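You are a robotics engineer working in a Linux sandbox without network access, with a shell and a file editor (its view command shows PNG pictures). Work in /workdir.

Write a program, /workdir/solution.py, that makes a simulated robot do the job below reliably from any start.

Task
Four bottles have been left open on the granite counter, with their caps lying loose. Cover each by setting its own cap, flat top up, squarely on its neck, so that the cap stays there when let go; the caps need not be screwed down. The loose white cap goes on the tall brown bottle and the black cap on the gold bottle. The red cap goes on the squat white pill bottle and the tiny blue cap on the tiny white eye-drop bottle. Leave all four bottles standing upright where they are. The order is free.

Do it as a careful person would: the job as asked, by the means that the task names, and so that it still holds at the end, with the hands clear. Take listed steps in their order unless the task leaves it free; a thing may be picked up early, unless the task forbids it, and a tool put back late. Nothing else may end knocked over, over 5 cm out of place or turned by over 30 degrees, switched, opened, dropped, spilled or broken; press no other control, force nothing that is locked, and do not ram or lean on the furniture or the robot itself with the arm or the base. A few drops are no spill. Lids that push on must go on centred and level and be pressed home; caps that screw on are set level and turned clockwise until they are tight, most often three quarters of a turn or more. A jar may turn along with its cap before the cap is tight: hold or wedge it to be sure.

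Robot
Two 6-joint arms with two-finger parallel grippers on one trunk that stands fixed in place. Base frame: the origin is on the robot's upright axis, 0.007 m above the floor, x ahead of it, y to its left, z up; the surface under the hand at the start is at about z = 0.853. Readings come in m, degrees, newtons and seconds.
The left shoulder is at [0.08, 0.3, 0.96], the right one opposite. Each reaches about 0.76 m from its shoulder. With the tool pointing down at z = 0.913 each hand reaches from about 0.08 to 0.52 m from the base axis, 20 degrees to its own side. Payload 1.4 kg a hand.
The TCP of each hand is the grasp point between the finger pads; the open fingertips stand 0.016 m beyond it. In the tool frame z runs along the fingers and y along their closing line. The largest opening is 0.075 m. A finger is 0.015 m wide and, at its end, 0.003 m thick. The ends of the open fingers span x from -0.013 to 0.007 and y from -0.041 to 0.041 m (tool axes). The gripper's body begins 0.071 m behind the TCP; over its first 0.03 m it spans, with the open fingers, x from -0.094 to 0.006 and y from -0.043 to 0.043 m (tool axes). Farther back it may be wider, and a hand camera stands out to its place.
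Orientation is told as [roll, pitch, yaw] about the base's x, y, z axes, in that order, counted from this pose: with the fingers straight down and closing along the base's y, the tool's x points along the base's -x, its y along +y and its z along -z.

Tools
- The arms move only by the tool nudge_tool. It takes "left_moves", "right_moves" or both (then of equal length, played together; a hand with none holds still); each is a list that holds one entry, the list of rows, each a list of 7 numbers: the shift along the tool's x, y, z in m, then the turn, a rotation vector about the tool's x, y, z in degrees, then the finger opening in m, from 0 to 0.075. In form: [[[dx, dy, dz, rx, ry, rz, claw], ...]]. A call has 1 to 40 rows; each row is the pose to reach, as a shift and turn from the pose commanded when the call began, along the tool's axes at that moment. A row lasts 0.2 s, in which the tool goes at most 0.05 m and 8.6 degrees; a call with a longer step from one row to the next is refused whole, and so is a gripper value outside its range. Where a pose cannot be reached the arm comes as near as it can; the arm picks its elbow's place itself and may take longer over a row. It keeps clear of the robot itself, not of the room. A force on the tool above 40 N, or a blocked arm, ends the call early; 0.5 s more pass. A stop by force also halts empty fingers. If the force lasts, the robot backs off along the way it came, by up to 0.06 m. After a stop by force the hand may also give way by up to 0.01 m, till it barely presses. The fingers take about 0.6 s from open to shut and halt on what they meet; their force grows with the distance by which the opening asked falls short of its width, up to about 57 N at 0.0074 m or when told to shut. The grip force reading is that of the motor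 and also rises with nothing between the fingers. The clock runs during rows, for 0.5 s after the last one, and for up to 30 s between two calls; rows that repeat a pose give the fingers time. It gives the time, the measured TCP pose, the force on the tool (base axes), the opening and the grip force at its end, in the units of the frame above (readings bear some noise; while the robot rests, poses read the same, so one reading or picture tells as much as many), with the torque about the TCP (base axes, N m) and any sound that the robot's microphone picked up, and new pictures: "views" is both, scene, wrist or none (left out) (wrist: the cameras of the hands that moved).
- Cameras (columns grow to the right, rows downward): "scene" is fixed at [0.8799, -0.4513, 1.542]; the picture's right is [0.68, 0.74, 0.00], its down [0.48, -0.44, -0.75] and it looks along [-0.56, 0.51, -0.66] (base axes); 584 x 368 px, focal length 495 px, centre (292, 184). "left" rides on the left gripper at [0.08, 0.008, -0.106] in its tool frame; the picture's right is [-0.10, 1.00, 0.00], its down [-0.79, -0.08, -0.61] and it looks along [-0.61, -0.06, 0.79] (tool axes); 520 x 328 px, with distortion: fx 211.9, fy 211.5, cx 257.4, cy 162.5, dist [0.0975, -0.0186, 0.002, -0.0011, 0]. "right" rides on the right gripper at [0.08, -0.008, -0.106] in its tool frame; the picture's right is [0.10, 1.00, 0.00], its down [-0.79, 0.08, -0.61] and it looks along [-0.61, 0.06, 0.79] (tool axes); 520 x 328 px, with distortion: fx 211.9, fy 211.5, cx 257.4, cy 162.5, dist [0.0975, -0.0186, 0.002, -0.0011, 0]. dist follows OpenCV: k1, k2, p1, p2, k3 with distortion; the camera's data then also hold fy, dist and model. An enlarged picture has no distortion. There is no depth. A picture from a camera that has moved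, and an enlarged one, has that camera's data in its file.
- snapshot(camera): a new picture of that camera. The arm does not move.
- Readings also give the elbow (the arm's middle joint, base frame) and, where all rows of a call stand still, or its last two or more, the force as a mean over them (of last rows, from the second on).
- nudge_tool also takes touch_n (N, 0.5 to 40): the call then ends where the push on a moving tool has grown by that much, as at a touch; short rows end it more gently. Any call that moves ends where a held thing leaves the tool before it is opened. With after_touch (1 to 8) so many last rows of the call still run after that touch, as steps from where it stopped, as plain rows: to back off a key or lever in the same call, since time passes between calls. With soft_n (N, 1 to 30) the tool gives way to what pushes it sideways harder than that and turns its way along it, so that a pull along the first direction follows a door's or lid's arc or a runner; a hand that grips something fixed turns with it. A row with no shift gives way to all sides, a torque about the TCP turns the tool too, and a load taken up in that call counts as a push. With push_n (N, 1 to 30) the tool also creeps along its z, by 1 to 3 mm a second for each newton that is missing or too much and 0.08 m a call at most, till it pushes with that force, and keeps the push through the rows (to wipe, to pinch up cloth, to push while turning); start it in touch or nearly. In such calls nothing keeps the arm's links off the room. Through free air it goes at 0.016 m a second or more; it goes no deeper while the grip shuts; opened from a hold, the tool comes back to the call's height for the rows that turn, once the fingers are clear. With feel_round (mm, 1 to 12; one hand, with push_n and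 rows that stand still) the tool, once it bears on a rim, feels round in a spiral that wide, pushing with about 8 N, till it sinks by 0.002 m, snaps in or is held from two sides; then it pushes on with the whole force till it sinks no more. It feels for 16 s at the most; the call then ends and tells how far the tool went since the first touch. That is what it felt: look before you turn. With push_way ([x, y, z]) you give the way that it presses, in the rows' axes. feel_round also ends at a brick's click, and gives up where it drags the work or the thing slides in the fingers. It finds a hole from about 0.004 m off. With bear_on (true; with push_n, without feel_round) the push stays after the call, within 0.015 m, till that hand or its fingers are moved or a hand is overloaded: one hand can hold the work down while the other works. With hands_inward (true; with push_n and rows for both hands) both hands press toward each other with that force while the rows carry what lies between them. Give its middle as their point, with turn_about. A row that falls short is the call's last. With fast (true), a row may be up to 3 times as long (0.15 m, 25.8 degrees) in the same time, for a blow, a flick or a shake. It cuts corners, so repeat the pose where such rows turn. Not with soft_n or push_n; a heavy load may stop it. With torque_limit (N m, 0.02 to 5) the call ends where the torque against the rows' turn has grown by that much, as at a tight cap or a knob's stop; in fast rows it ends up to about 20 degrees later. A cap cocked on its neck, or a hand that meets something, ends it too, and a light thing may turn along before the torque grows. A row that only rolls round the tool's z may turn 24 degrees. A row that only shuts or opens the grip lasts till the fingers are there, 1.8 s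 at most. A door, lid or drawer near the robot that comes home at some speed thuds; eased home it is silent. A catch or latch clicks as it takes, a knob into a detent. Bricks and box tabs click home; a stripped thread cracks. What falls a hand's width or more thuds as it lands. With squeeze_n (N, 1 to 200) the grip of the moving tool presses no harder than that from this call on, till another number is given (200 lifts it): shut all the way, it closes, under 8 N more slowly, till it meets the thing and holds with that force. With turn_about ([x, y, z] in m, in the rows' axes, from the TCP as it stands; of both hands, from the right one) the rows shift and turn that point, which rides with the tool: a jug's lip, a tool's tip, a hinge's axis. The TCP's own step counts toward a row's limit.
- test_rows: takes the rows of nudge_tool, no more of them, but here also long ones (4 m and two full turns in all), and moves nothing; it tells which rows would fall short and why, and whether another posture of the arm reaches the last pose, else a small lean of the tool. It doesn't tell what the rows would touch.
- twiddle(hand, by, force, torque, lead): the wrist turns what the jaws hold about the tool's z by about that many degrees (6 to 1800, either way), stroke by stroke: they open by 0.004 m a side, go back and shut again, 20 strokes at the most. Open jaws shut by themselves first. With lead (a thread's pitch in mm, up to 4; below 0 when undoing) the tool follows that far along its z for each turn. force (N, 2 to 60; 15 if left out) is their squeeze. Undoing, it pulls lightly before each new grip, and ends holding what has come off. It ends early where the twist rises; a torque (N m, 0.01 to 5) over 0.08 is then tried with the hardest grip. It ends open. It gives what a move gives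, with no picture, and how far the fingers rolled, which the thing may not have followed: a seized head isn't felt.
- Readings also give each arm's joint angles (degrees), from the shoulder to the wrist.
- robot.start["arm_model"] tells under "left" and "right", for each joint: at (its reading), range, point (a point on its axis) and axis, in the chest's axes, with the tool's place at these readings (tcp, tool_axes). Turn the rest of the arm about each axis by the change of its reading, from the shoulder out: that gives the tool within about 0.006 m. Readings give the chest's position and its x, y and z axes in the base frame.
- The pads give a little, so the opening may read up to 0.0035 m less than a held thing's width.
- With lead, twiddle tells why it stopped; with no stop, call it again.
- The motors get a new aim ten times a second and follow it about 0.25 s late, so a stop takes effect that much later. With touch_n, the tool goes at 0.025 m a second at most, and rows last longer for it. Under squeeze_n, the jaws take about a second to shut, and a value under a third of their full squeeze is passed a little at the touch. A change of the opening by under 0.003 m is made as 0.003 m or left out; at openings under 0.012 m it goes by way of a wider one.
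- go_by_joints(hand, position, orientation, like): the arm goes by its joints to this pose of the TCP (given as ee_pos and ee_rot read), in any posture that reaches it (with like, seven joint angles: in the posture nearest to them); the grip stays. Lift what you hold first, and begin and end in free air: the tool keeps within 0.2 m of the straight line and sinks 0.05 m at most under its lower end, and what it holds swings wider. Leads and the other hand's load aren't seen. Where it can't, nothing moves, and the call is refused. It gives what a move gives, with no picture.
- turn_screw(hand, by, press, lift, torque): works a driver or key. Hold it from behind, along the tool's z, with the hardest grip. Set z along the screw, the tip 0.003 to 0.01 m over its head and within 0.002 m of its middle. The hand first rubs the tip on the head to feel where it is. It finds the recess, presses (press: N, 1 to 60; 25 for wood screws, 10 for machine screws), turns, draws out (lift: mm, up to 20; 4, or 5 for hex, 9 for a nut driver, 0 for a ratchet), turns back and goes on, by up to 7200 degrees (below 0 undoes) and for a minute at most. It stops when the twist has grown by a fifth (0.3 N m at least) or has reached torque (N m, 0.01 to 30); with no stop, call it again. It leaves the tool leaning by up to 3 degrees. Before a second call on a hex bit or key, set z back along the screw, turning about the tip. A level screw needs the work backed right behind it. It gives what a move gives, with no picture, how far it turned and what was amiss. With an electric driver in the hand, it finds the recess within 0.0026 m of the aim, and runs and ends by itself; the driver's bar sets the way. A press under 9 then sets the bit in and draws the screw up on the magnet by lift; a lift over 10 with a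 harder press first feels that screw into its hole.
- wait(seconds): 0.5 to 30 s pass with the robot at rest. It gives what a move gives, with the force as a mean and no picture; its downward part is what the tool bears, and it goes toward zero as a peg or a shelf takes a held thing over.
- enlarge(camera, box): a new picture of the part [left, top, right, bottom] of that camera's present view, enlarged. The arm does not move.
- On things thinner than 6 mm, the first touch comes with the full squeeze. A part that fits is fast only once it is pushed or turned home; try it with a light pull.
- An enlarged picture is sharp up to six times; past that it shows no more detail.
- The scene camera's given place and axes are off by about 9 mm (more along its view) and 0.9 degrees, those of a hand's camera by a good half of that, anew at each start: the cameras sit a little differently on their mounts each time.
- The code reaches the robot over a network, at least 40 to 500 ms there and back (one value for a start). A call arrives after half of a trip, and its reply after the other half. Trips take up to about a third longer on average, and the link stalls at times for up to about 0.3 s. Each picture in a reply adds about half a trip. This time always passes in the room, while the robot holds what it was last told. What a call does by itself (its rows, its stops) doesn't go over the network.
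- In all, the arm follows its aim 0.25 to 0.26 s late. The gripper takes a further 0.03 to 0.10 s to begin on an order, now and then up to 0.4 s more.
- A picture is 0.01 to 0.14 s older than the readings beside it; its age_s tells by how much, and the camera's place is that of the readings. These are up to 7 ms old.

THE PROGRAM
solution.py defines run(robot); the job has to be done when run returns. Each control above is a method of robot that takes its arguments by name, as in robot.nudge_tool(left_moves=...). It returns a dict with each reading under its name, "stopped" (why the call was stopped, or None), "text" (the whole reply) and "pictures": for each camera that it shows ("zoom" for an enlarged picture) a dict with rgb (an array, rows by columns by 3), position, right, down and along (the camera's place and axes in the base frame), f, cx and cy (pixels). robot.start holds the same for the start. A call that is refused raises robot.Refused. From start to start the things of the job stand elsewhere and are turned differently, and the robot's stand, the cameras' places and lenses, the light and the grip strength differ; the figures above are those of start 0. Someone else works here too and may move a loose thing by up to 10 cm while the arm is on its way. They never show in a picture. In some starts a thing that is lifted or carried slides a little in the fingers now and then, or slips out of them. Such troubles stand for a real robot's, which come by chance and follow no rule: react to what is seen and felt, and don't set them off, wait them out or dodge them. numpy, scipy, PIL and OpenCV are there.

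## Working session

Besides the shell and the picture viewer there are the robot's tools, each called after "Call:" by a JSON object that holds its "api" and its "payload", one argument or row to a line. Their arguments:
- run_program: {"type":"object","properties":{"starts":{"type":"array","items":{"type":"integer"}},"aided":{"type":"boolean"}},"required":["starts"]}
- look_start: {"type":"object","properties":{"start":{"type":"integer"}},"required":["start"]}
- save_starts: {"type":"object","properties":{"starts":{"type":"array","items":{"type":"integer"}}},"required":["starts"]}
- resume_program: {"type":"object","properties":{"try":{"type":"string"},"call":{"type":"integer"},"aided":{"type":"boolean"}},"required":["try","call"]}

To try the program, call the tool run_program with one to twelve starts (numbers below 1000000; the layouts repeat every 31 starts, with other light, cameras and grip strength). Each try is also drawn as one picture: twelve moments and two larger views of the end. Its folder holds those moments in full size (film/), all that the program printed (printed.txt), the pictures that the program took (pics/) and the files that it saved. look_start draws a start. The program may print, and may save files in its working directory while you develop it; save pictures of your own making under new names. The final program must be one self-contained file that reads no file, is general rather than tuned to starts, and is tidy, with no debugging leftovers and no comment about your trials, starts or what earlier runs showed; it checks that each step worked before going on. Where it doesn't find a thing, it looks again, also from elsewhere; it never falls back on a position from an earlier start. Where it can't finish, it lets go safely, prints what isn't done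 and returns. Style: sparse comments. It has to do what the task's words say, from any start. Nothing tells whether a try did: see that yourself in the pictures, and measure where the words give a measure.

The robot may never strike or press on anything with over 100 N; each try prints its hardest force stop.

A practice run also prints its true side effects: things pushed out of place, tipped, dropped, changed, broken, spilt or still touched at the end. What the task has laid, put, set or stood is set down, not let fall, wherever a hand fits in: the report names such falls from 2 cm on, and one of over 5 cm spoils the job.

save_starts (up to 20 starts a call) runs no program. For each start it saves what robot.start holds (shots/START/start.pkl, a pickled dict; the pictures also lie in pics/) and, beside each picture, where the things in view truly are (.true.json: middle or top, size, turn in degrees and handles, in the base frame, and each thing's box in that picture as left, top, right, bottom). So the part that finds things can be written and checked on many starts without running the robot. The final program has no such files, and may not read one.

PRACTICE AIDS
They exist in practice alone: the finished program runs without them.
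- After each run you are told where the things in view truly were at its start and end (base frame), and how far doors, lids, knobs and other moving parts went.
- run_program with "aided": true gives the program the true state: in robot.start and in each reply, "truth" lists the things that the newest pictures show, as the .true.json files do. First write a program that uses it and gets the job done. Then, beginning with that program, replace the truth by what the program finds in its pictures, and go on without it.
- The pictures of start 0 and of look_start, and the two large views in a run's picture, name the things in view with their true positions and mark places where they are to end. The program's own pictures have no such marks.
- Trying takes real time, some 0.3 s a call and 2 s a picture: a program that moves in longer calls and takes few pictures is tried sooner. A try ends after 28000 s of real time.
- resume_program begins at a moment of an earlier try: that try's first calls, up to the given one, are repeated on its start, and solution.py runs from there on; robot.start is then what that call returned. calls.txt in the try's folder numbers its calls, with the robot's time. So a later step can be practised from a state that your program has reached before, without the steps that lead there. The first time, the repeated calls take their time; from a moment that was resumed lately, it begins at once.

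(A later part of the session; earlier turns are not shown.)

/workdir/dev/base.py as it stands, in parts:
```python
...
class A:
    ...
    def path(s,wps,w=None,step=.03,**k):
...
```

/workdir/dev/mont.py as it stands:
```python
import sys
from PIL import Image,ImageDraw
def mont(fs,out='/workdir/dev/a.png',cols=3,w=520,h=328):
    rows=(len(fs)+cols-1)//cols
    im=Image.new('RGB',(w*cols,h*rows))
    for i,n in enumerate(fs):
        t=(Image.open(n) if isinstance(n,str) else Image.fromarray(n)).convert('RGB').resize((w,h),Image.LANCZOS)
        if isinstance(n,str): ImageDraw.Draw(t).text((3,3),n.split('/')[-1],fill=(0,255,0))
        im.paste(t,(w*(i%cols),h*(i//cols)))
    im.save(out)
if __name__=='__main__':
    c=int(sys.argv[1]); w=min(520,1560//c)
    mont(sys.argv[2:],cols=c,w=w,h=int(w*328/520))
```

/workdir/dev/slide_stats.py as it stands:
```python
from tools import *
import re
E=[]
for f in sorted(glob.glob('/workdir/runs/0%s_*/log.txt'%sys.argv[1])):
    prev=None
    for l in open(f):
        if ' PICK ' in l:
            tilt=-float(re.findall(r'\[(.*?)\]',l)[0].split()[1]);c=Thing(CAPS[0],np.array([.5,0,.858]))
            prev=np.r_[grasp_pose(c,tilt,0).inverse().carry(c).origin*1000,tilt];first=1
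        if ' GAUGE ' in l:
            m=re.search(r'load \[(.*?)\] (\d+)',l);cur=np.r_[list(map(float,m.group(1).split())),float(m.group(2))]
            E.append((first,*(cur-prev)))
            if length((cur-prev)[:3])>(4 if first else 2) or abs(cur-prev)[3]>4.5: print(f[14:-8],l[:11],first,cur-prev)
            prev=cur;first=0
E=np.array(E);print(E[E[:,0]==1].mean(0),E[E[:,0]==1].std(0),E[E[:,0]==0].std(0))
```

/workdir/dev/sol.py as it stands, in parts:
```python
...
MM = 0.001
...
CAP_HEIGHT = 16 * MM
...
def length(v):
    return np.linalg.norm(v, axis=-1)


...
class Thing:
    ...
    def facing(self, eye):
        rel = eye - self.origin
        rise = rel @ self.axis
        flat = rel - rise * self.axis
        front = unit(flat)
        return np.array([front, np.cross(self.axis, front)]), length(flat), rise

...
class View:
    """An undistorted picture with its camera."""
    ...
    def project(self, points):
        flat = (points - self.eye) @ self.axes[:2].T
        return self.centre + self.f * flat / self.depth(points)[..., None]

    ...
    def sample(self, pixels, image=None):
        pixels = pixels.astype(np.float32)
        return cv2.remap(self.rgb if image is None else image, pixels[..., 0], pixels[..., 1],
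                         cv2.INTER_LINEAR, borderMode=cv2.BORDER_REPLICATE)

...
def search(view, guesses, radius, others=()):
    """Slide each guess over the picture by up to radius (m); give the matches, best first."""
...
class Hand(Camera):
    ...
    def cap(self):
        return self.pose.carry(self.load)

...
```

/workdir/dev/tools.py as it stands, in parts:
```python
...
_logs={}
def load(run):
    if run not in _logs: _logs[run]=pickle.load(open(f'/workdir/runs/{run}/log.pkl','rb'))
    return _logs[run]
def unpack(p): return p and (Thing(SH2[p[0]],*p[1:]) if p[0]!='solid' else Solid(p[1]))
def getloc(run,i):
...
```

Call:
{"api": "run_program", "payload": {
  "starts": [2001,2002,2003,2004,2005,2006,2007,2008,2009,2010]
}}

```text
start 2001: the program ran to its end; ended at 432 s after 403 calls; force stops 0; side effects: none; picture: runs/026_start2001/film.png
truly, at the start (base frame, m): eye drops cap middle [0.527, 0.155, 0.877], turned -6.0 degrees; eye drops middle [0.624, 0.042, 0.898], turned 79.0 degrees; pain relief cap middle [0.51, -0.004, 0.877], turned -6.0 degrees; pain relief middle [0.491, 0.055, 0.905], turned -50.0 degrees; fish oil cap middle [0.484, -0.162, 0.877], turned -6.0 degrees; fish oil middle [0.598, -0.09, 0.92], turned -103.0 degrees; peroxide cap middle [0.485, -0.343, 0.877], turned -6.0 degrees; peroxide middle [0.588, -0.283, 0.943], turned -173.0 degrees; first oak chest top drawer middle [0.744, 0.338, 0.76], slid to 0.0 (shut 0.0, open 0.42); night guard middle [0.773, 0.241, 0.874], turned 14.0 degrees; toothbrush middle [0.753, 0.102, 0.879], turned 82.0 degrees; third oak chest top drawer middle [0.661, -0.467, 0.76], slid to 0.0 (shut 0.0, open 0.42); makeup brush middle [0.712, -0.387, 0.88], turned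 79.0 degrees; first oak chest third drawer middle [0.741, 0.339, 0.607], slid to 0.0 (shut 0.0, open 0.42)
truly, at the end (base frame, m): eye drops cap middle [0.625, 0.041, 0.925], turned -25.0 degrees; eye drops middle [0.625, 0.041, 0.898], turned 79.0 degrees; pain relief cap middle [0.49, 0.053, 0.94], turned -48.0 degrees; pain relief middle [0.49, 0.053, 0.905], turned -50.0 degrees; fish oil cap middle [0.596, -0.091, 0.97], turned -3.0 degrees; fish oil middle [0.596, -0.091, 0.92], turned -103.0 degrees; peroxide cap middle [0.587, -0.284, 1.015], turned -5.0 degrees; peroxide middle [0.587, -0.284, 0.943], turned -173.0 degrees
truly, parts that move: first oak chest top drawer slides from 0 (shut) to 420 (open) mm: 0 at the start, 0 to 0 on the way, 0 at the end; third oak chest top drawer slides from 0 (shut) to 420 (open) mm: 0 at the start, 0 to 0 on the way, 0 at the end; first oak chest third drawer slides from 0 (shut) to 420 (open) mm: 0 at the start, 0 to 0 on the way, 0 at the end; blue monday lid turns from 0 (shut) to 115 (open) degrees: -0 at the start, -0 to -0 on the way, -0 at the end; blue tuesday lid turns from 0 (shut) to 115 (open) degrees: -0 at the start, -0 to -0 on the way, -0 at the end; blue wednesday lid turns from 0 (shut) to 115 (open) degrees: -0 at the start, -0 to -0 on the way, -0 at the end; blue sunday lid turns from 0 (shut) to 115 (open) degrees: -0 at the start, -0 to -0 on the way, -0 at the end; blue thursday lid turns from 0 (shut) to 115 (open) degrees: -0 at the start, -0 to -0 on the way, -0 at the end
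white cap 4; black cap 6; blue cap 4; red cap 5;

start 2002: the program ran to its end; ended at 392 s after 411 calls; force stops 0; side effects: none; picture: runs/026_start2002/film.png
truly, at the start (base frame, m): eye drops cap middle [0.54, 0.222, 0.874], turned -3.0 degrees; eye drops middle [0.609, 0.15, 0.895], turned -57.0 degrees; pain relief cap middle [0.533, 0.062, 0.874], turned -3.0 degrees; pain relief middle [0.647, 0.082, 0.903], turned 36.0 degrees; fish oil cap middle [0.515, -0.097, 0.874], turned -3.0 degrees; fish oil middle [0.644, 0.0, 0.918], turned 56.0 degrees; peroxide cap middle [0.527, -0.278, 0.874], turned -3.0 degrees; peroxide middle [0.612, -0.29, 0.94], turned 179.0 degrees; third oak chest top drawer middle [0.71, -0.391, 0.758], slid to 0.0 (shut 0.0, open 0.42); night guard middle [0.78, 0.322, 0.871], turned 17.0 degrees; toothbrush middle [0.768, 0.182, 0.876], turned 85.0 degrees; first oak chest top drawer middle [0.746, 0.418, 0.758], slid to 0.0 (shut 0.0, open 0.42); pill dish middle [0.748, -0.498, 0.871], turned -3.0 degrees; third oak chest third drawer middle [0.706, -0.391, 0.604], slid to 0.0 (shut 0.0, open 0.42); electric toothbrush middle [0.801, 0.471, 0.969], turned -93.0 degrees; ring dish middle [0.768, -0.048, 0.876], turned -3.0 degrees
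truly, at the end (base frame, m): eye drops cap middle [0.608, 0.151, 0.923], turned -9.0 degrees; eye drops middle [0.608, 0.151, 0.895], turned -57.0 degrees; pain relief cap middle [0.644, 0.082, 0.938], turned -16.0 degrees; pain relief middle [0.644, 0.082, 0.903], turned 36.0 degrees; fish oil cap middle [0.64, -0.001, 0.968], turned -1.0 degrees; fish oil middle [0.64, -0.001, 0.918], turned 55.0 degrees; peroxide cap middle [0.613, -0.29, 1.013], turned 7.0 degrees; peroxide middle [0.613, -0.29, 0.94], turned 179.0 degrees
truly, parts that move: third oak chest top drawer slides from 0 (shut) to 420 (open) mm: 0 at the start, 0 to 0 on the way, 0 at the end; first oak chest top drawer slides from 0 (shut) to 420 (open) mm: 0 at the start, 0 to 0 on the way, 0 at the end; third oak chest third drawer slides from 0 (shut) to 420 (open) mm: 0 at the start, 0 to 0 on the way, 0 at the end; second oak cupboard drawer slides from 0 (shut) to 420 (open) mm: 0 at the start, 0 to 0 on the way, 0 at the end; watch band link turns from -30 (shut) to 30 (open) degrees: -0 at the start, -0 to -0 on the way, -0 at the end; sanitizer start button slides from 0 (shut) to 3 (open) mm: -0 at the start, -0 to -0 on the way, -0 at the end; blue wednesday lid turns from 0 (shut) to 115 (open) degrees: -0 at the start, -0 to -0 on the way, -0 at the end; blue thursday lid turns from 0 (shut) to 115 (open) degrees: -0 at the start, -0 to -0 on the way, -0 at the end
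blue cap 4; white cap 4; red cap 4; black cap 5;

start 2003: the program ran to its end; ended at 391 s after 366 calls; force stops 0; side effects: none; picture: runs/026_start2003/film.png
truly, at the start (base frame, m): eye drops cap middle [0.538, 0.205, 0.865], turned -4.0 degrees; eye drops middle [0.722, 0.11, 0.886], turned 172.0 degrees; pain relief cap middle [0.527, 0.046, 0.865], turned -4.0 degrees; pain relief middle [0.586, 0.112, 0.893], turned -104.0 degrees; fish oil cap middle [0.506, -0.113, 0.865], turned -4.0 degrees; fish oil middle [0.652, -0.124, 0.908], turned -72.0 degrees; peroxide cap middle [0.514, -0.294, 0.865], turned -4.0 degrees; peroxide middle [0.475, -0.209, 0.931], turned 91.0 degrees; first oak chest top drawer middle [0.748, 0.396, 0.748], slid to 0.0 (shut 0.0, open 0.42); toothbrush middle [0.765, 0.16, 0.867], turned 84.0 degrees; third oak chest top drawer middle [0.694, -0.412, 0.748], slid to 0.0 (shut 0.0, open 0.42); makeup brush middle [0.742, -0.33, 0.868], turned 81.0 degrees
truly, at the end (base frame, m): eye drops cap middle [0.719, 0.111, 0.913], turned -25.0 degrees; eye drops middle [0.719, 0.111, 0.886], turned 172.0 degrees; pain relief cap middle [0.583, 0.112, 0.929], turned 5.0 degrees; pain relief middle [0.583, 0.112, 0.894], turned -104.0 degrees; fish oil cap middle [0.652, -0.124, 0.958], turned 41.0 degrees; fish oil middle [0.652, -0.124, 0.908], turned -72.0 degrees; peroxide cap middle [0.474, -0.209, 1.004], turned -65.0 degrees; peroxide middle [0.474, -0.209, 0.931], turned 91.0 degrees
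truly, parts that move: first oak chest top drawer slides from 0 (shut) to 420 (open) mm: 0 at the start, 0 to 0 on the way, 0 at the end; third oak chest top drawer slides from 0 (shut) to 420 (open) mm: 0 at the start, 0 to 0 on the way, 0 at the end; second oak cupboard drawer slides from 0 (shut) to 420 (open) mm: 0 at the start, 0 to 0 on the way, 0 at the end; watch band link turns from -30 (shut) to 30 (open) degrees: -0 at the start, -0 to -0 on the way, -0 at the end; watch band link turns from -30 (shut) to 30 (open) degrees: 0 at the start, 0 to 0 on the way, 0 at the end; watch band link turns from -30 (shut) to 30 (open) degrees: 0 at the start, 0 to 0 on the way, 0 at the end; watch band link turns from -30 (shut) to 30 (open) degrees: -0 at the start, -0 to -0 on the way, -0 at the end; blue thursday lid turns from 0 (shut) to 115 (open) degrees: -0 at the start, -0 to -0 on the way, -0 at the end
red cap 4; white cap 4; black cap 4; blue cap 5;

start 2004: the program ran to its end; ended at 508 s after 419 calls; force stops 0; side effects: none; picture: runs/026_start2004/film.png
truly, at the start (base frame, m): eye drops cap middle [0.482, 0.311, 0.872], turned 4.0 degrees; eye drops middle [0.6, 0.368, 0.893], turned 1.0 degrees; pain relief cap middle [0.495, 0.151, 0.872], turned 4.0 degrees; pain relief middle [0.628, 0.272, 0.901], turned 49.0 degrees; fish oil cap middle [0.497, -0.009, 0.872], turned 4.0 degrees; fish oil middle [0.524, 0.077, 0.916], turned 52.0 degrees; peroxide cap middle [0.531, -0.187, 0.872], turned 4.0 degrees; peroxide middle [0.632, -0.117, 0.938], turned 105.0 degrees; third oak chest top drawer middle [0.726, -0.278, 0.755], slid to 0.0 (shut 0.0, open 0.42); makeup brush middle [0.762, -0.189, 0.875], turned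 89.0 degrees; pill dish middle [0.777, -0.379, 0.869], turned 4.0 degrees; first oak chest top drawer middle [0.663, 0.53, 0.755], slid to 0.0 (shut 0.0, open 0.42); third oak chest third drawer middle [0.722, -0.278, 0.602], slid to 0.0 (shut 0.0, open 0.42); comb middle [0.779, -0.529, 0.867], turned 96.0 degrees
truly, at the end (base frame, m): eye drops cap middle [0.596, 0.367, 0.921], turned 11.0 degrees; eye drops middle [0.596, 0.367, 0.893], turned 0.0 degrees; pain relief cap middle [0.626, 0.272, 0.936], turned 50.0 degrees; pain relief middle [0.626, 0.272, 0.901], turned 49.0 degrees; fish oil cap middle [0.523, 0.076, 0.966], turned 0.0 degrees; fish oil middle [0.523, 0.076, 0.916], turned 52.0 degrees; peroxide cap middle [0.631, -0.118, 1.011], turned 7.0 degrees; peroxide middle [0.631, -0.118, 0.938], turned 105.0 degrees
truly, parts that move: third oak chest top drawer slides from 0 (shut) to 420 (open) mm: 0 at the start, 0 to 0 on the way, 0 at the end; first oak chest top drawer slides from 0 (shut) to 420 (open) mm: 0 at the start, 0 to 0 on the way, 0 at the end; third oak chest third drawer slides from 0 (shut) to 420 (open) mm: 0 at the start, 0 to 0 on the way, 0 at the end; second oak cupboard drawer slides from 0 (shut) to 420 (open) mm: 0 at the start, 0 to 0 on the way, 0 at the end; sanitizer start button slides from 0 (shut) to 3 (open) mm: -0 at the start, -0 to -0 on the way, -0 at the end; first oak chest third drawer slides from 0 (shut) to 420 (open) mm: 0 at the start, 0 to 0 on the way, 0 at the end; watch band link turns from -30 (shut) to 30 (open) degrees: -0 at the start, -0 to -0 on the way, 0 at the end; ultrasonic start button slides from 0 (shut) to 3 (open) mm: -0 at the start, -0 to -0 on the way, -0 at the end
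blue cap 4; red cap 5; black cap 4; white cap 4;

start 2005: the program ran to its end; ended at 747 s after 676 calls; force stops 0; side effects: none; picture: runs/026_start2005/film.png
truly, at the start (base frame, m): eye drops cap middle [0.488, 0.305, 0.877], turned 4.0 degrees; eye drops middle [0.49, 0.244, 0.898], turned 100.0 degrees; pain relief cap middle [0.498, 0.146, 0.877], turned 4.0 degrees; pain relief middle [0.637, 0.17, 0.906], turned 98.0 degrees; fish oil cap middle [0.498, -0.015, 0.877], turned 4.0 degrees; fish oil middle [0.601, 0.081, 0.921], turned -103.0 degrees; peroxide cap middle [0.53, -0.193, 0.877], turned 4.0 degrees; peroxide middle [0.676, -0.18, 0.943], turned -93.0 degrees; third oak chest top drawer middle [0.723, -0.286, 0.761], slid to 0.0 (shut 0.0, open 0.42); makeup brush middle [0.76, -0.198, 0.88], turned 89.0 degrees; pill dish middle [0.773, -0.388, 0.874], turned 4.0 degrees; first oak chest top drawer middle [0.672, 0.522, 0.761], slid to 0.0 (shut 0.0, open 0.42); third oak chest third drawer middle [0.72, -0.287, 0.607], slid to 0.0 (shut 0.0, open 0.42); comb middle [0.772, -0.538, 0.872], turned 96.0 degrees; blue thursday lid middle [0.843, -0.283, 0.895], turned to -0.0 degrees (shut 0.0, open 115.0); blue wednesday lid middle [0.841, -0.253, 0.895], turned to -0.0 degrees (shut 0.0, open 115.0)
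truly, at the end (base frame, m): eye drops cap middle [0.486, 0.244, 0.926], turned 61.0 degrees; eye drops middle [0.486, 0.244, 0.898], turned 100.0 degrees; pain relief cap middle [0.635, 0.171, 0.941], turned 2.0 degrees; pain relief middle [0.635, 0.171, 0.906], turned 98.0 degrees; fish oil cap middle [0.6, 0.08, 0.971], turned 17.0 degrees; fish oil middle [0.6, 0.08, 0.921], turned -103.0 degrees; peroxide cap middle [0.675, -0.18, 1.016], turned 2.0 degrees; peroxide middle [0.675, -0.18, 0.943], turned -92.0 degrees
truly, parts that move: third oak chest top drawer slides from 0 (shut) to 420 (open) mm: 0 at the start, 0 to 0 on the way, 0 at the end; first oak chest top drawer slides from 0 (shut) to 420 (open) mm: 0 at the start, 0 to 0 on the way, 0 at the end; third oak chest third drawer slides from 0 (shut) to 420 (open) mm: 0 at the start, 0 to 0 on the way, 0 at the end; blue thursday lid turns from 0 (shut) to 115 (open) degrees: -0 at the start, -0 to -0 on the way, -0 at the end; blue wednesday lid turns from 0 (shut) to 115 (open) degrees: -0 at the start, -0 to -0 on the way, -0 at the end; blue friday lid turns from 0 (shut) to 115 (open) degrees: -0 at the start, -0 to -0 on the way, -0 at the end; second oak cupboard drawer slides from 0 (shut) to 420 (open) mm: 0 at the start, 0 to 0 on the way, 0 at the end; watch band link turns from -30 (shut) to 30 (open) degrees: 0 at the start, 0 to 0 on the way, 0 at the end
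black cap 8; red cap 9; blue cap 4; white cap 4;

start 2006: the program ran to its end; ended at 589 s after 449 calls; force stops 0; side effects: none; picture: runs/026_start2006/film.png
truly, at the start (base frame, m): eye drops cap middle [0.389, 0.183, 0.867], turned 4.0 degrees; eye drops middle [0.369, 0.264, 0.888], turned 16.0 degrees; pain relief cap middle [0.4, 0.023, 0.867], turned 4.0 degrees; pain relief middle [0.514, 0.067, 0.895], turned -30.0 degrees; fish oil cap middle [0.402, -0.137, 0.867], turned 4.0 degrees; fish oil middle [0.491, -0.108, 0.91], turned -128.0 degrees; peroxide cap middle [0.435, -0.315, 0.867], turned 4.0 degrees; peroxide middle [0.535, -0.248, 0.933], turned 108.0 degrees; night guard middle [0.616, 0.31, 0.864], turned 24.0 degrees; toothbrush middle [0.62, 0.169, 0.869], turned 92.0 degrees; electric toothbrush middle [0.619, 0.46, 0.962], turned -86.0 degrees; third oak chest top drawer middle [0.629, -0.407, 0.75], slid to 0.0 (shut 0.0, open 0.42); soaking cup middle [0.695, 0.385, 0.896], turned 4.0 degrees; yellow sponge middle [0.707, 0.221, 0.874]; calcium tablet middle [0.667, -0.497, 0.866], turned 84.0 degrees; ring dish middle [0.647, -0.059, 0.869], turned 4.0 degrees
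truly, at the end (base frame, m): eye drops cap middle [0.366, 0.265, 0.915], turned -11.0 degrees; eye drops middle [0.366, 0.265, 0.888], turned 16.0 degrees; pain relief cap middle [0.511, 0.068, 0.93], turned 22.0 degrees; pain relief middle [0.511, 0.068, 0.895], turned -30.0 degrees; fish oil cap middle [0.489, -0.107, 0.96], turned 5.0 degrees; fish oil middle [0.489, -0.107, 0.91], turned -128.0 degrees; peroxide cap middle [0.534, -0.248, 1.005], turned 1.0 degrees; peroxide middle [0.534, -0.248, 0.933], turned 108.0 degrees; electric toothbrush middle [0.619, 0.46, 0.962], turned -86.0 degrees; night guard middle [0.616, 0.31, 0.864], turned 24.0 degrees; toothbrush middle [0.62, 0.169, 0.869], turned 92.0 degrees; makeup brush middle [0.666, -0.319, 0.87], turned 89.0 degrees
truly, parts that move: third oak chest top drawer slides from 0 (shut) to 420 (open) mm: 0 at the start, 0 to 0 on the way, 0 at the end; third oak chest third drawer slides from 0 (shut) to 420 (open) mm: 0 at the start, 0 to 0 on the way, 0 at the end; second oak cupboard drawer slides from 0 (shut) to 420 (open) mm: 0 at the start, 0 to 0 on the way, 0 at the end; watch band link turns from -30 (shut) to 30 (open) degrees: -0 at the start, -0 to -0 on the way, -0 at the end; watch band link turns from -30 (shut) to 30 (open) degrees: 0 at the start, 0 to 0 on the way, 0 at the end; watch band link turns from -30 (shut) to 30 (open) degrees: 0 at the start, 0 to 0 on the way, 0 at the end; watch band link turns from -30 (shut) to 30 (open) degrees: -0 at the start, -0 to -0 on the way, 0 at the end; watch band link turns from -30 (shut) to 30 (open) degrees: 0 at the start, 0 to 0 on the way, 0 at the end
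red cap 6; black cap 5; white cap 4; blue cap 4;

start 2007: the program ran to its end; ended at 575 s after 671 calls; force stops 0; side effects: none; picture: runs/026_start2007/film.png
truly, at the start (base frame, m): eye drops cap middle [0.434, 0.33, 0.863], turned 6.0 degrees; eye drops middle [0.606, 0.356, 0.884], turned 81.0 degrees; pain relief cap middle [0.451, 0.171, 0.863], turned 6.0 degrees; pain relief middle [0.527, 0.165, 0.891], turned -16.0 degrees; fish oil cap middle [0.458, 0.011, 0.863], turned 6.0 degrees; fish oil middle [0.589, 0.044, 0.906], turned -148.0 degrees; peroxide cap middle [0.496, -0.166, 0.863], turned 6.0 degrees; peroxide middle [0.621, -0.095, 0.929], turned -169.0 degrees; toothbrush middle [0.666, 0.324, 0.865], turned 94.0 degrees; night guard middle [0.657, 0.465, 0.86], turned 26.0 degrees; gold ring middle [0.689, 0.196, 0.858], turned 6.0 degrees; third oak chest top drawer middle [0.694, -0.251, 0.746], slid to 0.0 (shut 0.0, open 0.42); second oak cupboard drawer middle [0.65, 0.151, 0.731], slid to 0.0 (shut 0.0, open 0.42); pill dish middle [0.747, -0.351, 0.86], turned 6.0 degrees; makeup brush middle [0.727, -0.162, 0.866], turned 91.0 degrees; first oak chest top drawer middle [0.609, 0.554, 0.746], slid to 0.0 (shut 0.0, open 0.42)
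truly, at the end (base frame, m): eye drops cap middle [0.606, 0.357, 0.911], turned 8.0 degrees; eye drops middle [0.606, 0.357, 0.884], turned 81.0 degrees; pain relief cap middle [0.524, 0.165, 0.926], turned -10.0 degrees; pain relief middle [0.524, 0.165, 0.891], turned -17.0 degrees; fish oil cap middle [0.589, 0.044, 0.956], turned 15.0 degrees; fish oil middle [0.589, 0.044, 0.906], turned -148.0 degrees; peroxide cap middle [0.617, -0.096, 1.001], turned 10.0 degrees; peroxide middle [0.617, -0.096, 0.929], turned -169.0 degrees; toothbrush middle [0.666, 0.324, 0.865], turned 94.0 degrees
truly, parts that move: third oak chest top drawer slides from 0 (shut) to 420 (open) mm: 0 at the start, 0 to 0 on the way, 0 at the end; second oak cupboard drawer slides from 0 (shut) to 420 (open) mm: 0 at the start, 0 to 0 on the way, 0 at the end; first oak chest top drawer slides from 0 (shut) to 420 (open) mm: 0 at the start, 0 to 0 on the way, 0 at the end; third oak chest third drawer slides from 0 (shut) to 420 (open) mm: 0 at the start, 0 to 0 on the way, 0 at the end; watch band link turns from -30 (shut) to 30 (open) degrees: 0 at the start, 0 to 0 on the way, 0 at the end; watch band link turns from -30 (shut) to 30 (open) degrees: 0 at the start, 0 to 0 on the way, 0 at the end; watch band link turns from -30 (shut) to 30 (open) degrees: 0 at the start, 0 to 0 on the way, 0 at the end; watch band link turns from -30 (shut) to 30 (open) degrees: -0 at the start, -0 to -0 on the way, -0 at the end
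red cap 6; blue cap 11; black cap 6; white cap 8;

start 2008: the program ran to its end; ended at 786 s after 676 calls; force stops 0; side effects: none; picture: runs/026_start2008/film.png
truly, at the start (base frame, m): eye drops cap middle [0.527, 0.216, 0.863], turned -2.0 degrees; eye drops middle [0.488, 0.156, 0.884], turned 142.0 degrees; pain relief cap middle [0.521, 0.056, 0.863], turned -2.0 degrees; pain relief middle [0.649, -0.001, 0.892], turned 144.0 degrees; fish oil cap middle [0.504, -0.104, 0.863], turned -2.0 degrees; fish oil middle [0.496, -0.039, 0.907], turned -175.0 degrees; peroxide cap middle [0.518, -0.284, 0.863], turned -2.0 degrees; peroxide middle [0.632, -0.306, 0.929], turned 79.0 degrees; third oak chest top drawer middle [0.701, -0.397, 0.747], slid to 0.0 (shut 0.0, open 0.42); makeup brush middle [0.747, -0.313, 0.866], turned 83.0 degrees; toothbrush middle [0.755, 0.177, 0.865], turned 86.0 degrees; first oak chest top drawer middle [0.732, 0.412, 0.747], slid to 0.0 (shut 0.0, open 0.42); calcium tablet middle [0.728, -0.491, 0.862], turned 78.0 degrees; calcium tablet middle [0.727, -0.515, 0.862], turned -2.0 degrees; pill dish middle [0.739, -0.503, 0.86], turned -2.0 degrees; calcium tablet middle [0.752, -0.492, 0.862], turned 118.0 degrees
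truly, at the end (base frame, m): eye drops cap middle [0.486, 0.156, 0.912], turned 10.0 degrees; eye drops middle [0.486, 0.156, 0.884], turned 142.0 degrees; pain relief cap middle [0.649, 0.0, 0.927], turned -14.0 degrees; pain relief middle [0.649, 0.0, 0.892], turned 144.0 degrees; fish oil cap middle [0.494, -0.04, 0.957], turned -70.0 degrees; fish oil middle [0.494, -0.04, 0.907], turned -175.0 degrees; peroxide cap middle [0.631, -0.306, 1.002], turned -4.0 degrees; peroxide middle [0.631, -0.306, 0.929], turned 79.0 degrees
truly, parts that move: third oak chest top drawer slides from 0 (shut) to 420 (open) mm: 0 at the start, 0 to 0 on the way, 0 at the end; first oak chest top drawer slides from 0 (shut) to 420 (open) mm: 0 at the start, 0 to 0 on the way, 0 at the end; blue monday lid turns from 0 (shut) to 115 (open) degrees: -0 at the start, -0 to -0 on the way, -0 at the end; second oak cupboard drawer slides from 0 (shut) to 420 (open) mm: 0 at the start, 0 to 0 on the way, 0 at the end; watch band link turns from -30 (shut) to 30 (open) degrees: -0 at the start, -0 to -0 on the way, -0 at the end; first oak chest third drawer slides from 0 (shut) to 420 (open) mm: 0 at the start, 0 to 0 on the way, 0 at the end; blue tuesday lid turns from 0 (shut) to 115 (open) degrees: -0 at the start, -0 to -0 on the way, -0 at the end; blue wednesday lid turns from 0 (shut) to 115 (open) degrees: -0 at the start, -0 to -0 on the way, -0 at the end
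blue cap 5; white cap 7; black cap 8; red cap 5;

start 2009: the program ran to its end; ended at 435 s after 374 calls; force stops 0; side effects: none; picture: runs/026_start2009/film.png
truly, at the start (base frame, m): eye drops cap middle [0.445, 0.315, 0.862], turned 4.0 degrees; eye drops middle [0.626, 0.306, 0.883], turned -8.0 degrees; pain relief cap middle [0.455, 0.155, 0.862], turned 4.0 degrees; pain relief middle [0.58, 0.178, 0.89], turned 114.0 degrees; fish oil cap middle [0.455, -0.005, 0.862], turned 4.0 degrees; fish oil middle [0.573, 0.082, 0.905], turned -90.0 degrees; peroxide cap middle [0.487, -0.184, 0.862], turned 4.0 degrees; peroxide middle [0.591, -0.062, 0.928], turned -16.0 degrees; toothbrush middle [0.676, 0.299, 0.864], turned 92.0 degrees; third oak chest top drawer middle [0.681, -0.277, 0.745], slid to 0.0 (shut 0.0, open 0.42); gold ring middle [0.694, 0.17, 0.857], turned 4.0 degrees; calcium tablet middle [0.717, -0.367, 0.861], turned 84.0 degrees; calcium tablet middle [0.719, -0.391, 0.861], turned 4.0 degrees; makeup brush middle [0.718, -0.189, 0.865], turned 89.0 degrees; second oak cupboard drawer middle [0.653, 0.127, 0.73], slid to 0.0 (shut 0.0, open 0.42); pill dish middle [0.73, -0.379, 0.859], turned 4.0 degrees
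truly, at the end (base frame, m): eye drops cap middle [0.624, 0.303, 0.91], turned 2.0 degrees; eye drops middle [0.624, 0.303, 0.883], turned -8.0 degrees; pain relief cap middle [0.577, 0.178, 0.925], turned 10.0 degrees; pain relief middle [0.577, 0.178, 0.89], turned 115.0 degrees; fish oil cap middle [0.572, 0.081, 0.955], turned 16.0 degrees; fish oil middle [0.572, 0.081, 0.905], turned -90.0 degrees; peroxide cap middle [0.591, -0.062, 1.0], turned 12.0 degrees; peroxide middle [0.591, -0.062, 0.928], turned -16.0 degrees
truly, parts that move: third oak chest top drawer slides from 0 (shut) to 420 (open) mm: 0 at the start, 0 to 0 on the way, 0 at the end; second oak cupboard drawer slides from 0 (shut) to 420 (open) mm: 0 at the start, 0 to 0 on the way, 0 at the end; blue thursday lid turns from 0 (shut) to 115 (open) degrees: -0 at the start, -0 to -0 on the way, -0 at the end; watch band link turns from -30 (shut) to 30 (open) degrees: -0 at the start, -0 to -0 on the way, -0 at the end; watch band link turns from -30 (shut) to 30 (open) degrees: 0 at the start, 0 to 0 on the way, 0 at the end; watch band link turns from -30 (shut) to 30 (open) degrees: 0 at the start, 0 to 0 on the way, 0 at the end; first oak chest top drawer slides from 0 (shut) to 420 (open) mm: 0 at the start, 0 to 0 on the way, 0 at the end; watch band link turns from -30 (shut) to 30 (open) degrees: -0 at the start, -0 to -0 on the way, -0 at the end
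red cap 4; blue cap 4; black cap 4; white cap 4;

start 2010: the program ran to its end; ended at 500 s after 382 calls; force stops 0; side effects: none; picture: runs/026_start2010/film.png
truly, at the start (base frame, m): eye drops cap middle [0.508, 0.285, 0.86], turned 0.0 degrees; eye drops middle [0.471, 0.329, 0.881], turned 152.0 degrees; pain relief cap middle [0.508, 0.125, 0.86], turned 0.0 degrees; pain relief middle [0.583, 0.235, 0.888], turned -170.0 degrees; fish oil cap middle [0.499, -0.035, 0.86], turned 0.0 degrees; fish oil middle [0.603, 0.073, 0.903], turned 98.0 degrees; peroxide cap middle [0.519, -0.215, 0.86], turned 0.0 degrees; peroxide middle [0.631, -0.116, 0.926], turned -140.0 degrees; third oak chest top drawer middle [0.706, -0.321, 0.743], slid to 0.0 (shut 0.0, open 0.42); hand soap middle [0.5, 0.871, 0.903], turned -90.0 degrees; hand soap pump middle [0.492, 0.871, 0.98], slid to -0.0 (shut 0.0, open 0.012); third oak chest third drawer middle [0.702, -0.321, 0.59], slid to 0.0 (shut 0.0, open 0.42); comb middle [0.739, -0.575, 0.854], turned 92.0 degrees; first oak chest top drawer middle [0.705, 0.489, 0.743], slid to 0.0 (shut 0.0, open 0.42)
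truly, at the end (base frame, m): eye drops cap middle [0.469, 0.327, 0.908], turned 59.0 degrees; eye drops middle [0.469, 0.327, 0.881], turned 152.0 degrees; pain relief cap middle [0.58, 0.234, 0.924], turned 15.0 degrees; pain relief middle [0.58, 0.234, 0.889], turned -170.0 degrees; fish oil cap middle [0.602, 0.073, 0.953], turned 13.0 degrees; fish oil middle [0.602, 0.073, 0.903], turned 98.0 degrees; peroxide cap middle [0.63, -0.117, 0.999], turned 9.0 degrees; peroxide middle [0.63, -0.117, 0.926], turned -140.0 degrees
truly, parts that move: third oak chest top drawer slides from 0 (shut) to 420 (open) mm: 0 at the start, 0 to 0 on the way, 0 at the end; hand soap pump slides from 0 (shut) to 12 (open) mm: -0 at the start, -0 to -0 on the way, -0 at the end; third oak chest third drawer slides from 0 (shut) to 420 (open) mm: 0 at the start, 0 to 0 on the way, 0 at the end; first oak chest top drawer slides from 0 (shut) to 420 (open) mm: 0 at the start, 0 to 0 on the way, 0 at the end; second oak cupboard drawer slides from 0 (shut) to 420 (open) mm: 0 at the start, 0 to 0 on the way, 0 at the end; watch band link turns from -30 (shut) to 30 (open) degrees: -0 at the start, -0 to -0 on the way, -0 at the end; watch band link turns from -30 (shut) to 30 (open) degrees: 0 at the start, 0 to 0 on the way, 0 at the end; watch band link turns from -30 (shut) to 30 (open) degrees: 0 at the start, 0 to 0 on the way, 0 at the end
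red cap 5; black cap 5; white cap 5; blue cap 4;
```

```bash
cd /workdir; python3 - <<'E'
import glob,re,numpy as np
for f in sorted(glob.glob('runs/026_*/log.txt')):
    last={};on=False;out=[];tr=[];n=0;ch=[]
    for l in open(f):
        if 'SURVEY' in l: on=True
        m=re.search(r'ENTER (.*?) \[(.*?)\]',l)
        if m and on:
            p=np.array(m[2].split(),float)
            if 'cap' in m[1].split() and p[2]>870: continue
            if m[1] in last and np.linalg.norm(p-last[m[1]])>7: out.append((m[1],(p-last[m[1]]).round()))
            last[m[1]]=p
        if 'creep -3.0' in l: n+=1
        if 'SEATED' in l: tr.append(n);n=0
        m=re.search(r'reg \w+ chi (\S+)',l)
        if m and float(m[1])>8: ch.append(float(m[1]))
    print(f[9:18],out,tr,ch)
E
cd dev; python3 slide_stats.py '026*' | tail -12 | cut -c1-200
```

```text
start2001 [] [1, 2, 1, 1] []
start2002 [('white cap', array([-2., 11.,  0.]))] [1, 1, 1, 1] []
start2003 [] [1, 1, 1, 1] [10.7]
start2004 [] [1, 2, 1, 1] []
start2005 [] [4, 5, 1, 1] []
start2006 [] [3, 1, 1, 1] []
start2007 [] [1, 6, 2, 4] [10.9]
start2008 [] [2, 4, 5, 1] []
start2009 [] [1, 1, 1, 1] []
start2010 [] [1, 1, 1, 1] []Traceback (most recent call last):
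  File "/workdir/dev/slide_stats.py", line 15, in <module>
    E=np.array(E);print(E[E[:,0]==1].mean(0),E[E[:,0]==1].std(0),E[E[:,0]==0].std(0))
                          ~^^^^^
IndexError: too many indices for array: array is 1-dimensional, but 2 were indexed
```

```bash
cd /workdir && for s in 2007 2005 2008; do grep -E "GAUGE|creep|SEATED" runs/026_start$s/log.txt | sed -E 's/ load.*\] / t/; s/ true//; s/^ *[0-9.]+ c[0-9]+ //; s/ w[0-9.]+$//' | paste -sd' ' | sed 's/GAUGE/\nG/g' | tr -s ' '; done
```

```text
G [-1.5 -1.4 42.4] [-0.8 -3.2] s0.81 t31 
G [-1.4 3.8 11. ] [-1. 0.8] s0.81 t30 
G [-0.5 -1.3 1.9] [4. 0.4] s0.89 t33 
G [-0.7 1.2 7.9] [-1.9 -0.1] s0.78 t32 creep 4.0 -> [ 0. -0.3 0.9] n 18 lee 14.9 
G [-0.5 -0.3 1.4] [0.7 0. ] s0.91 t33 creep -3.0 -> [-1.2 -0.1 -3.5] n 18 lee 14.9 
G [-0.9 0.2 -3.7] [ 1. -0.3] s0.92 t33 creep -8.7 -> [-1.8 1.1 -8.8] n 3 lee 14.9 
G [-0.1 0. -9.5] [ 0.6 -0.1] s0.86 t32 SEATED pill bottle 6 
G [-4.2 -3.8 38.8] [2.7 0.3] s0.56 t39 
G [-1.7 0.9 11.2] [-1. -0.5] s0.79 t39 creep 4.0 -> [ 0.1 -0.2 1.5] n 15 lee 11.9 
G [ 0.3 -0.2 1.8] [-1.3 -0.1] s0.77 t38 creep -3.0 -> [ 3.9 -0.3 -0.2] n 10 lee 11.9 
G [1.9 0. 0.3] [-3.6 0.2] s0.78 t37 
G [ 1.1 -0.6 5.9] [2.4 0.4] s0.79 t39 creep -3.0 -> [ 2.9 1. -0.9] n 21 lee 8.3 
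G [ 2.3 0.6 -0.4] [ 1.8 -0.1] s0.77 t39 creep -3.0 -> [ 0.2 -0.4 2.3] n 13 lee 8.4 
G [1. 0.6 1.4] [ 2.5 -0.4] s0.76 t40 creep -3.0 -> [ 2.5 0.5 -1.1] n 11 lee 8.3 
G [ 1.1 -0.2 -0.5] [ 0.3 -0.3] s0.81 t38 creep -3.0 -> [-0.3 0.1 -0.2] n 25 lee 8.4 
G [ 1. -0.2 -0.6] [ 3.7 -0.1] s0.75 t41 
G [-1.4 0. 5. ] [-0.3 -0.3] s0.77 t40 creep -3.0 -> [-0.9 -0.4 -3. ] n 11 lee 11.3 
G [-0.8 0.2 -2.8] [ 0.8 -0.3] s0.75 t40 creep -8.7 -> [-1.1 0.6 -9.4] n 4 lee 11.2 
G [-0.4 0.1 -9.7] [ 1.2 -0.1] s0.76 t40 SEATED eye-drop bottle 11 
G [-2.1 -2. 40.9] [-4. 1.9] s0.66 t44 
G [ 0.3 2.1 12.3] [ 1.9 -0.6] s0.71 t47 creep 4.0 -> [-0.3 0.4 3.5] n 11 lee 4.3 
G [-0.3 0.3 3.5] [ 2.5 -0.3] s0.70 t46 creep -3.0 -> [ 4.2 -2.2 -1.1] n 9 lee 3.7 
G [ 4.5 -2.1 -0.4] [2.5 0.1] s0.75 t46 
G [-2.5 0.4 4.6] [ 0.5 -0.8] s0.70 t46 creep -3.0 -> [-0.4 -0.2 -2.7] n 17 lee 6.1 
G [-0.2 -0.1 -2.5] [ 0.6 -0.7] s0.81 t46 creep -8.7 -> [ 0.7 -1.2 -9.4] n 4 lee 5.8 
G [ 0.1 -0.3 -9.8] [0.4 0.5] s0.82 t45 SEATED gold bottle 6 
G [-2.6 -3.3 37.4] [1.6 1. ] s0.59 t56 
G [-4.1 1.2 12.4] [-2.3 -1.4] s0.66 t54 
G [-0.9 -1.5 8. ] [0.9 0.8] s0.55 t55 creep 4.0 -> [ 0.5 -0.3 0.3] n 14 lee 8.7 
G [ 0.7 -0.6 0.3] [0.9 0.4] s0.75 t54 creep -3.0 -> [ 0.2 -1.2 -0.4] n 16 lee 8.8 
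G [-0.1 -0.4 -0.3] [0.9 0.4] s0.77 t54 creep -3.0 -> [0.3 0.2 2.6] n 21 lee 9.1 
G [ 0.7 -0.6 2.5] [0.3 0.1] s0.72 t54 creep -3.0 -> [ 3.1 1.7 -1.4] n 17 lee 8.7 
G [ 3.2 1.1 -0.3] [0.9 0.1] s0.76 t54 creep -3.0 -> [-1.9 -1.1 -3.2] n 11 lee 9.1 
G [-0.6 -0.3 -4.2] [2.1 0.7] s0.79 t54 creep -8.7 -> [ 0.6 0.7 -9.4] n 3 lee 9.1 
G [ -0.2 -0.2 -10. ] [0.9 0.3] s0.80 t53 SEATED brown bottle 8

G [-1.5 -6. 38.8] [-1.2 0.4] s0.85 t48 
G [-1.3 4.3 10.6] [ 1.8 -0.8] s0.90 t50 
G [-0.9 -0.7 7. ] [-0.3 0. ] s0.81 t49 creep 4.0 -> [-0.2 -0.1 0.6] n 14 lee 10.4 
G [-0.2 -0.4 0.6] [-0.7 -0. ] s0.84 t48 creep -3.0 -> [-1.1 0.4 -0.9] n 30 lee 10.6 
G [-1.5 0.3 -0.4] [ 0.2 -0.1] s0.88 t49 creep -3.0 -> [ 0.1 -0.2 2.3] n 26 lee 10.6 
G [-0. -0.3 2.1] [ 0. -0.1] s0.81 t49 creep -3.0 -> [ 1.6 -0.7 -0.7] n 13 lee 10.6 
G [ 2.2 0.2 -0.2] [-0.4 -0.2] s0.87 t49 creep -3.0 -> [-0.4 1.2 -2.8] n 21 lee 10.9 
G [-0.8 -0.3 -3.3] [ 0.1 -0. ] s0.89 t49 creep -8.7 -> [-0.6 -1.1 -8.7] n 4 lee 10.7 
G [ 0.2 0.4 -8.6] [ 0.6 -0.3] s0.88 t49 SEATED gold bottle 8 
G [-2.8 -5. 39.1] [-3.1 -0.6] s0.75 t44 
G [-2.4 3.1 8.8] [3.6 0.1] s0.76 t47 
G [ 1. -0.3 11. ] [-0.8 -0. ] s0.83 t46 creep 4.0 -> [-0.5 0.2 0.3] n 22 lee 8.9 
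G [-0.2 0.6 0.9] [ 1.3 -0.3] s0.76 t47 creep -3.0 -> [ 0.9 -1.3 0.1] n 23 lee 8.8 
G [ 1. -1.2 -0.1] [ 0.6 -0.2] s0.78 t47 creep -3.0 -> [-0.2 0.4 0. ] n 20 lee 8.8 
G [-0.9 0. -0.2] [ 1. -0.5] s0.77 t47 creep -3.0 -> [-1.3 -0.4 -0.8] n 21 lee 9.0 
G [-1. 0.6 -0.8] [ 0.8 -0.3] s0.76 t47 creep -3.0 -> [-0.1 -0.2 5.4] n 16 lee 9.1 
G [-0.3 -1.1 5.7] [ 0.3 -0. ] s0.78 t47 creep -3.0 -> [ 0.1 1.4 -3.4] n 10 lee 9.1 
G [ 0. 0.3 -3.5] [ 0.1 -0.6] s0.76 t46 creep -8.7 -> [-1.3 -0.5 -9.2] n 3 lee 9.3 
G [ 0.1 0.1 -9.2] [-2.1 0.1] s0.76 t43 SEATED pill bottle 9 
G [-2.1 2. 30.8] [-1.1 0.1] s0.75 t38 
G [-1. -1.4 9.9] [1.4 1.8] s0.89 t38 creep 4.0 -> [-0.4 -0.2 0.1] n 18 lee 29.8 
G [-0.1 0.4 -0.2] [2.1 1.1] s0.87 t38 creep -3.0 -> [-2. 0.6 -5.5] n 43 lee 29.7 
G [-1. 0.2 -5.6] [4. 0.6] s0.89 t39 creep -8.7 -> [-0.9 -0.6 -9.4] n 4 lee 29.7 
G [-0. -0. -9.7] [-0. 0.4] s0.90 t35 SEATED eye-drop bottle 4 
G [-4.1 2.9 36.7] [0.8 0.1] s0.59 t59 
G [-1.5 1.3 12.2] [0.2 0. ] s0.68 t59 creep 4.0 -> [-0.4 -0.3 -0.4] n 16 lee 9.7 
G [-0.7 -0.4 0. ] [ 0.2 -0. ] s0.78 t58 creep -3.0 -> [ 0.6 0.2 -4.1] n 12 lee 9.6 
G [ 0.3 0.1 -3.7] [0.7 0.8] s0.83 t58 creep -8.7 -> [ 1.8 1.1 -9.3] n 4 lee 9.4 
G [-0.1 0.1 -9.7] [0. 0.3] s0.84 t57 SEATED brown bottle 4

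G [ 0.2 -1. 29.9] [ 2.2 -1. ] s0.95 t31 
G [-2.3 -0.2 10.5] [0.4 1.7] s0.93 t30 creep 4.0 -> [-0.3 0.1 2. ] n 40 lee 23.1 
G [-0.2 0.2 1.9] [0. 0.7] s0.89 t30 creep -3.0 -> [ 3.3 -0.7 -0.6] n 9 lee 23.0 
G [ 2.2 -0.7 -0.4] [-0.8 1.5] s0.93 t29 creep -3.0 -> [-0.4 0.2 -2.5] n 40 lee 23.1 
G [ 0.1 -0.6 -2.7] [0.3 1.9] s0.95 t30 creep -8.7 -> [-0.9 -0.2 -9.8] n 4 lee 23.0 
G [ 0.1 -0.1 -9.8] [-0.1 1. ] s0.87 t29 SEATED eye-drop bottle 5 
G [-4.8 2.8 37.5] [-0.1 -0.1] s0.62 t50 
G [-3.3 1.8 14.6] [ 0.2 -0.5] s0.62 t50 creep 4.0 -> [0.1 0.2 1.2] n 19 lee 8.7 
G [ 0.5 -0.1 0.7] [0.8 0.1] s0.73 t49 creep -3.0 -> [ 0.6 0.8 -0.5] n 18 lee 9.0 
G [ 0.4 -0.1 -0.6] [1. 0.2] s0.76 t50 creep -3.0 -> [-0.2 0.4 0.1] n 18 lee 8.9 
G [-0.2 1.5 0.3] [ 0.9 -0.1] s0.70 t50 creep -3.0 -> [0.1 0.2 1.5] n 18 lee 9.0 
G [-0.1 0.2 1.8] [0.4 0.3] s0.77 t49 creep -3.0 -> [ 0.4 0.2 -3.4] n 5 lee 9.1 
G [ 0.6 0.1 -3.5] [1.1 0.2] s0.75 t50 creep -8.7 -> [ 1.2 0.7 -9. ] n 3 lee 9.2 
G [-0.1 0.1 -9.6] [-0.2 0. ] s0.77 t48 SEATED brown bottle 7 
G [-3.4 -1.4 39.1] [-0.6 -0.8] s0.72 t42 
G [-3.4 0.6 9. ] [ 0.4 -0.5] s0.70 t42 creep 4.0 -> [-0.1 0.1 -0.4] n 14 lee 17.9 
G [-0.4 0.4 -0.5] [ 0.7 -0. ] s0.87 t42 creep -3.0 -> [-0.3 -1.4 -0.9] n 10 lee 17.8 
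G [-0.2 -1.4 -0.4] [0.7 0.5] s0.87 t42 creep -3.0 -> [-0.6 -0.6 -0.4] n 27 lee 17.8 
G [-0.7 -0.6 -0.6] [0.9 0.1] s0.88 t42 creep -3.0 -> [ 0.6 0.1 -1.5] n 21 lee 17.8 
G [ 0.6 -0.1 -1.5] [0.8 0.1] s0.86 t42 creep -3.0 -> [-0.1 -0.3 -0.8] n 19 lee 17.7 
G [ 0. -0.5 -1.2] [1. 0.3] s0.85 t42 creep -3.0 -> [-0.6 -0.5 -2.5] n 23 lee 17.7 
G [-0.6 -0.6 -2.2] [1.1 0.1] s0.90 t42 creep -8.7 -> [-0.9 -0.5 -9.7] n 4 lee 17.8 
G [ 0.1 0. -9.9] [0.2 0. ] s0.85 t40 SEATED gold bottle 8 
G [-4.3 -2.5 42.9] [-0.5 -0.1] s0.90 t58 
G [-0.5 6.1 10.1] [-0.5 0.3] s0.88 t58 
G [-0.2 0.7 8.1] [-0.1 0.3] s0.88 t58 creep 4.0 -> [ 0. -0.2 3.6] n 8 lee 6.0 
G [0.5 0.5 3.7] [ 0.5 -0.1] s0.88 t58 creep -3.0 -> [-0.6 0.7 -4.7] n 15 lee 6.3 
G [-0.3 0.7 -4.6] [ 1. -0.4] s0.92 t58 creep -8.7 -> [-0.2 0.7 -8.8] n 2 lee 5.9 
G [-0.3 -0.3 -8.8] [ 1.7 -0.5] s0.92 t58 SEATED pill bottle 5
```

```bash
cd /workdir/dev && cat > hollow_test.py <<'E'
from tools import *
import tools,collections,os
def hollowness(view,cap):
    basis,away,rise=cap.facing(view.eye)
    angle=np.linspace(1.6,4.7,21);out=np.c_[np.cos(angle),np.sin(angle)]@basis
    end=cap.origin+(rise>0)*CAP_HEIGHT*cap.axis
    rim,inside=(view.sample(view.project(end+(cap.shape.radius-i)*out)[None])[0].sum(1) for i in (1.2*MM,3.5*MM))
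    return np.median(np.log((rim+15)/(inside+15))),abs(rise)/np.hypot(away,rise)
if not os.path.exists('ups.pkl'):
    U=[]
    for run in sorted(glob.glob('../runs/026_*')+glob.glob('../runs/021_*')):
        run=os.path.basename(run);tools._logs.clear();D=load(run);seen=set()
        for i,l in enumerate(D['locs']):
            n=l['guess'][0]
            if 'cap' in n and l['caller']=='sight' and l['res'][3]>.56 and l['res'][1][2]<.92:
                cam=D['views'][l['views'][0][0]][1];d=length(l['views'][0][1]-l['res'][1]);key=(n,cam,d>.27)
                if key in seen: continue
                seen.add(key);v=getloc(run,i)['view']
                U.append(dict(run=run,i=i,n=n,cam=cam,d=d,tilt=0,res=l['res'],others=l['others'],view=(v.rgb.astype(np.uint8),v.eye,v.axes,v.f,v.centre)))
    pickle.dump(U,open('ups.pkl','wb'))
if __name__=='__main__':
  G=collections.defaultdict(list)
  for r in pickle.load(open('ups.pkl','rb'))+pickle.load(open('flips.pkl','rb')):
    if r['tilt']%180<5 or r['tilt']>175:
        if r['res'][3]>.56: G[r['n'],round(r['tilt']/90),r['cam']=='scene'].append(hollowness(View(*r['view']),unpack(r['res']))[0])
  for k in sorted(G): print(k,len(G[k]),np.percentile(G[k],[0,10,50,90,100]))
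E
python3 hollow_test.py
```

```text
('eye drops cap', 0, False) 25 [-0.11 -0.06 -0.01  0.07  0.22]
('eye drops cap', 0, True) 22 [-0.26 -0.19 -0.05  0.03  0.08]
('eye drops cap', 2, False) 15 [0.92 1.07 1.21 1.66 1.71]
('eye drops cap', 2, True) 5 [1.81 1.81 1.84 1.94 1.99]
('fish oil cap', 0, False) 34 [0.05 0.29 0.68 0.93 0.99]
('fish oil cap', 0, True) 22 [-0.72 -0.51 -0.29  0.25  0.32]
('pain relief cap', 0, False) 30 [-0.04 -0.04  0.02  0.4   0.53]
('pain relief cap', 0, True) 21 [-0.47 -0.37 -0.03  0.02  0.05]
('peroxide cap', 0, False) 47 [-0.25 -0.2  -0.13 -0.04  0.22]
('peroxide cap', 0, True) 22 [-0.07 -0.04  0.01  0.04  0.04]
('peroxide cap', 2, False) 15 [0.03 0.24 0.46 0.64 0.69]
('peroxide cap', 2, True) 3 [0.17 0.22 0.42 0.87 0.98]
```

```bash
cd /workdir/dev && cat > hollow_test2.py <<'E'
from tools import *
import collections
def prof(view,cap,a=1.3,b=3.5):
    basis,away,rise=cap.facing(view.eye)
    angle=np.linspace(0,2*np.pi,36,False);out=np.c_[np.cos(angle),np.sin(angle)]@basis
    end=cap.origin+(rise>0)*CAP_HEIGHT*cap.axis
    rim,inside=(view.sample(view.project(end+(cap.shape.radius-i*MM)*out)[None])[0].sum(1) for i in (a,b))
    return np.log((rim+15)/(inside+15)),np.cos(angle)>0
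R=[r for r in pickle.load(open('ups.pkl','rb'))+pickle.load(open('flips.pkl','rb')) if (r['tilt']<5 or r['tilt']>175) and r['res'][3]>.56]
G=collections.defaultdict(list)
for r in R:
    p,n=prof(View(*r['view']),unpack(r['res']));G[r['n'],round(r['tilt']/90),r['cam']=='scene'].append((np.median(p[n]),np.percentile(p,25)))
for k in sorted(G): print(k,len(G[k]),*np.percentile(G[k],[0,10,50,90,100],axis=0).T)
E
python3 hollow_test2.py
```

```text
('eye drops cap', 0, False) 25 [-0.04 -0.03 -0.01  0.02  0.07] [-0.08 -0.06 -0.04 -0.01  0.01]
('eye drops cap', 0, True) 22 [-0.1  -0.03  0.01  0.02  0.05] [-0.24 -0.15 -0.05 -0.02 -0.01]
('eye drops cap', 2, False) 15 [1.38 1.44 1.57 2.01 2.05] [0.97 1.02 1.19 1.45 1.59]
('eye drops cap', 2, True) 5 [2.37 2.4  2.62 2.7  2.74] [1.68 1.68 1.82 1.88 1.91]
('fish oil cap', 0, False) 34 [-0.12 -0.07 -0.02  0.04  0.31] [-0.12 -0.09 -0.05  0.03  0.19]
('fish oil cap', 0, True) 22 [-0.17 -0.12  0.03  0.17  0.21] [-0.56 -0.44 -0.26 -0.09 -0.  ]
('pain relief cap', 0, False) 30 [-0.05 -0.03 -0.01  0.04  0.04] [-0.08 -0.06 -0.03 -0.01  0.  ]
('pain relief cap', 0, True) 21 [-0.19 -0.09  0.01  0.04  0.12] [-0.32 -0.28 -0.08 -0.04 -0.03]
('peroxide cap', 0, False) 47 [-0.06 -0.01  0.    0.02  0.04] [-0.24 -0.17 -0.12 -0.03  0.03]
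('peroxide cap', 0, True) 22 [-0.06 -0.01  0.01  0.03  0.03] [-0.06 -0.03 -0.01  0.02  0.02]
('peroxide cap', 2, False) 15 [0.24 0.27 0.63 0.74 0.84] [-0.03  0.09  0.32  0.5   0.52]
('peroxide cap', 2, True) 3 [-0.54 -0.35  0.39  0.4   0.41] [-0.54 -0.41  0.11  0.36  0.42]
```

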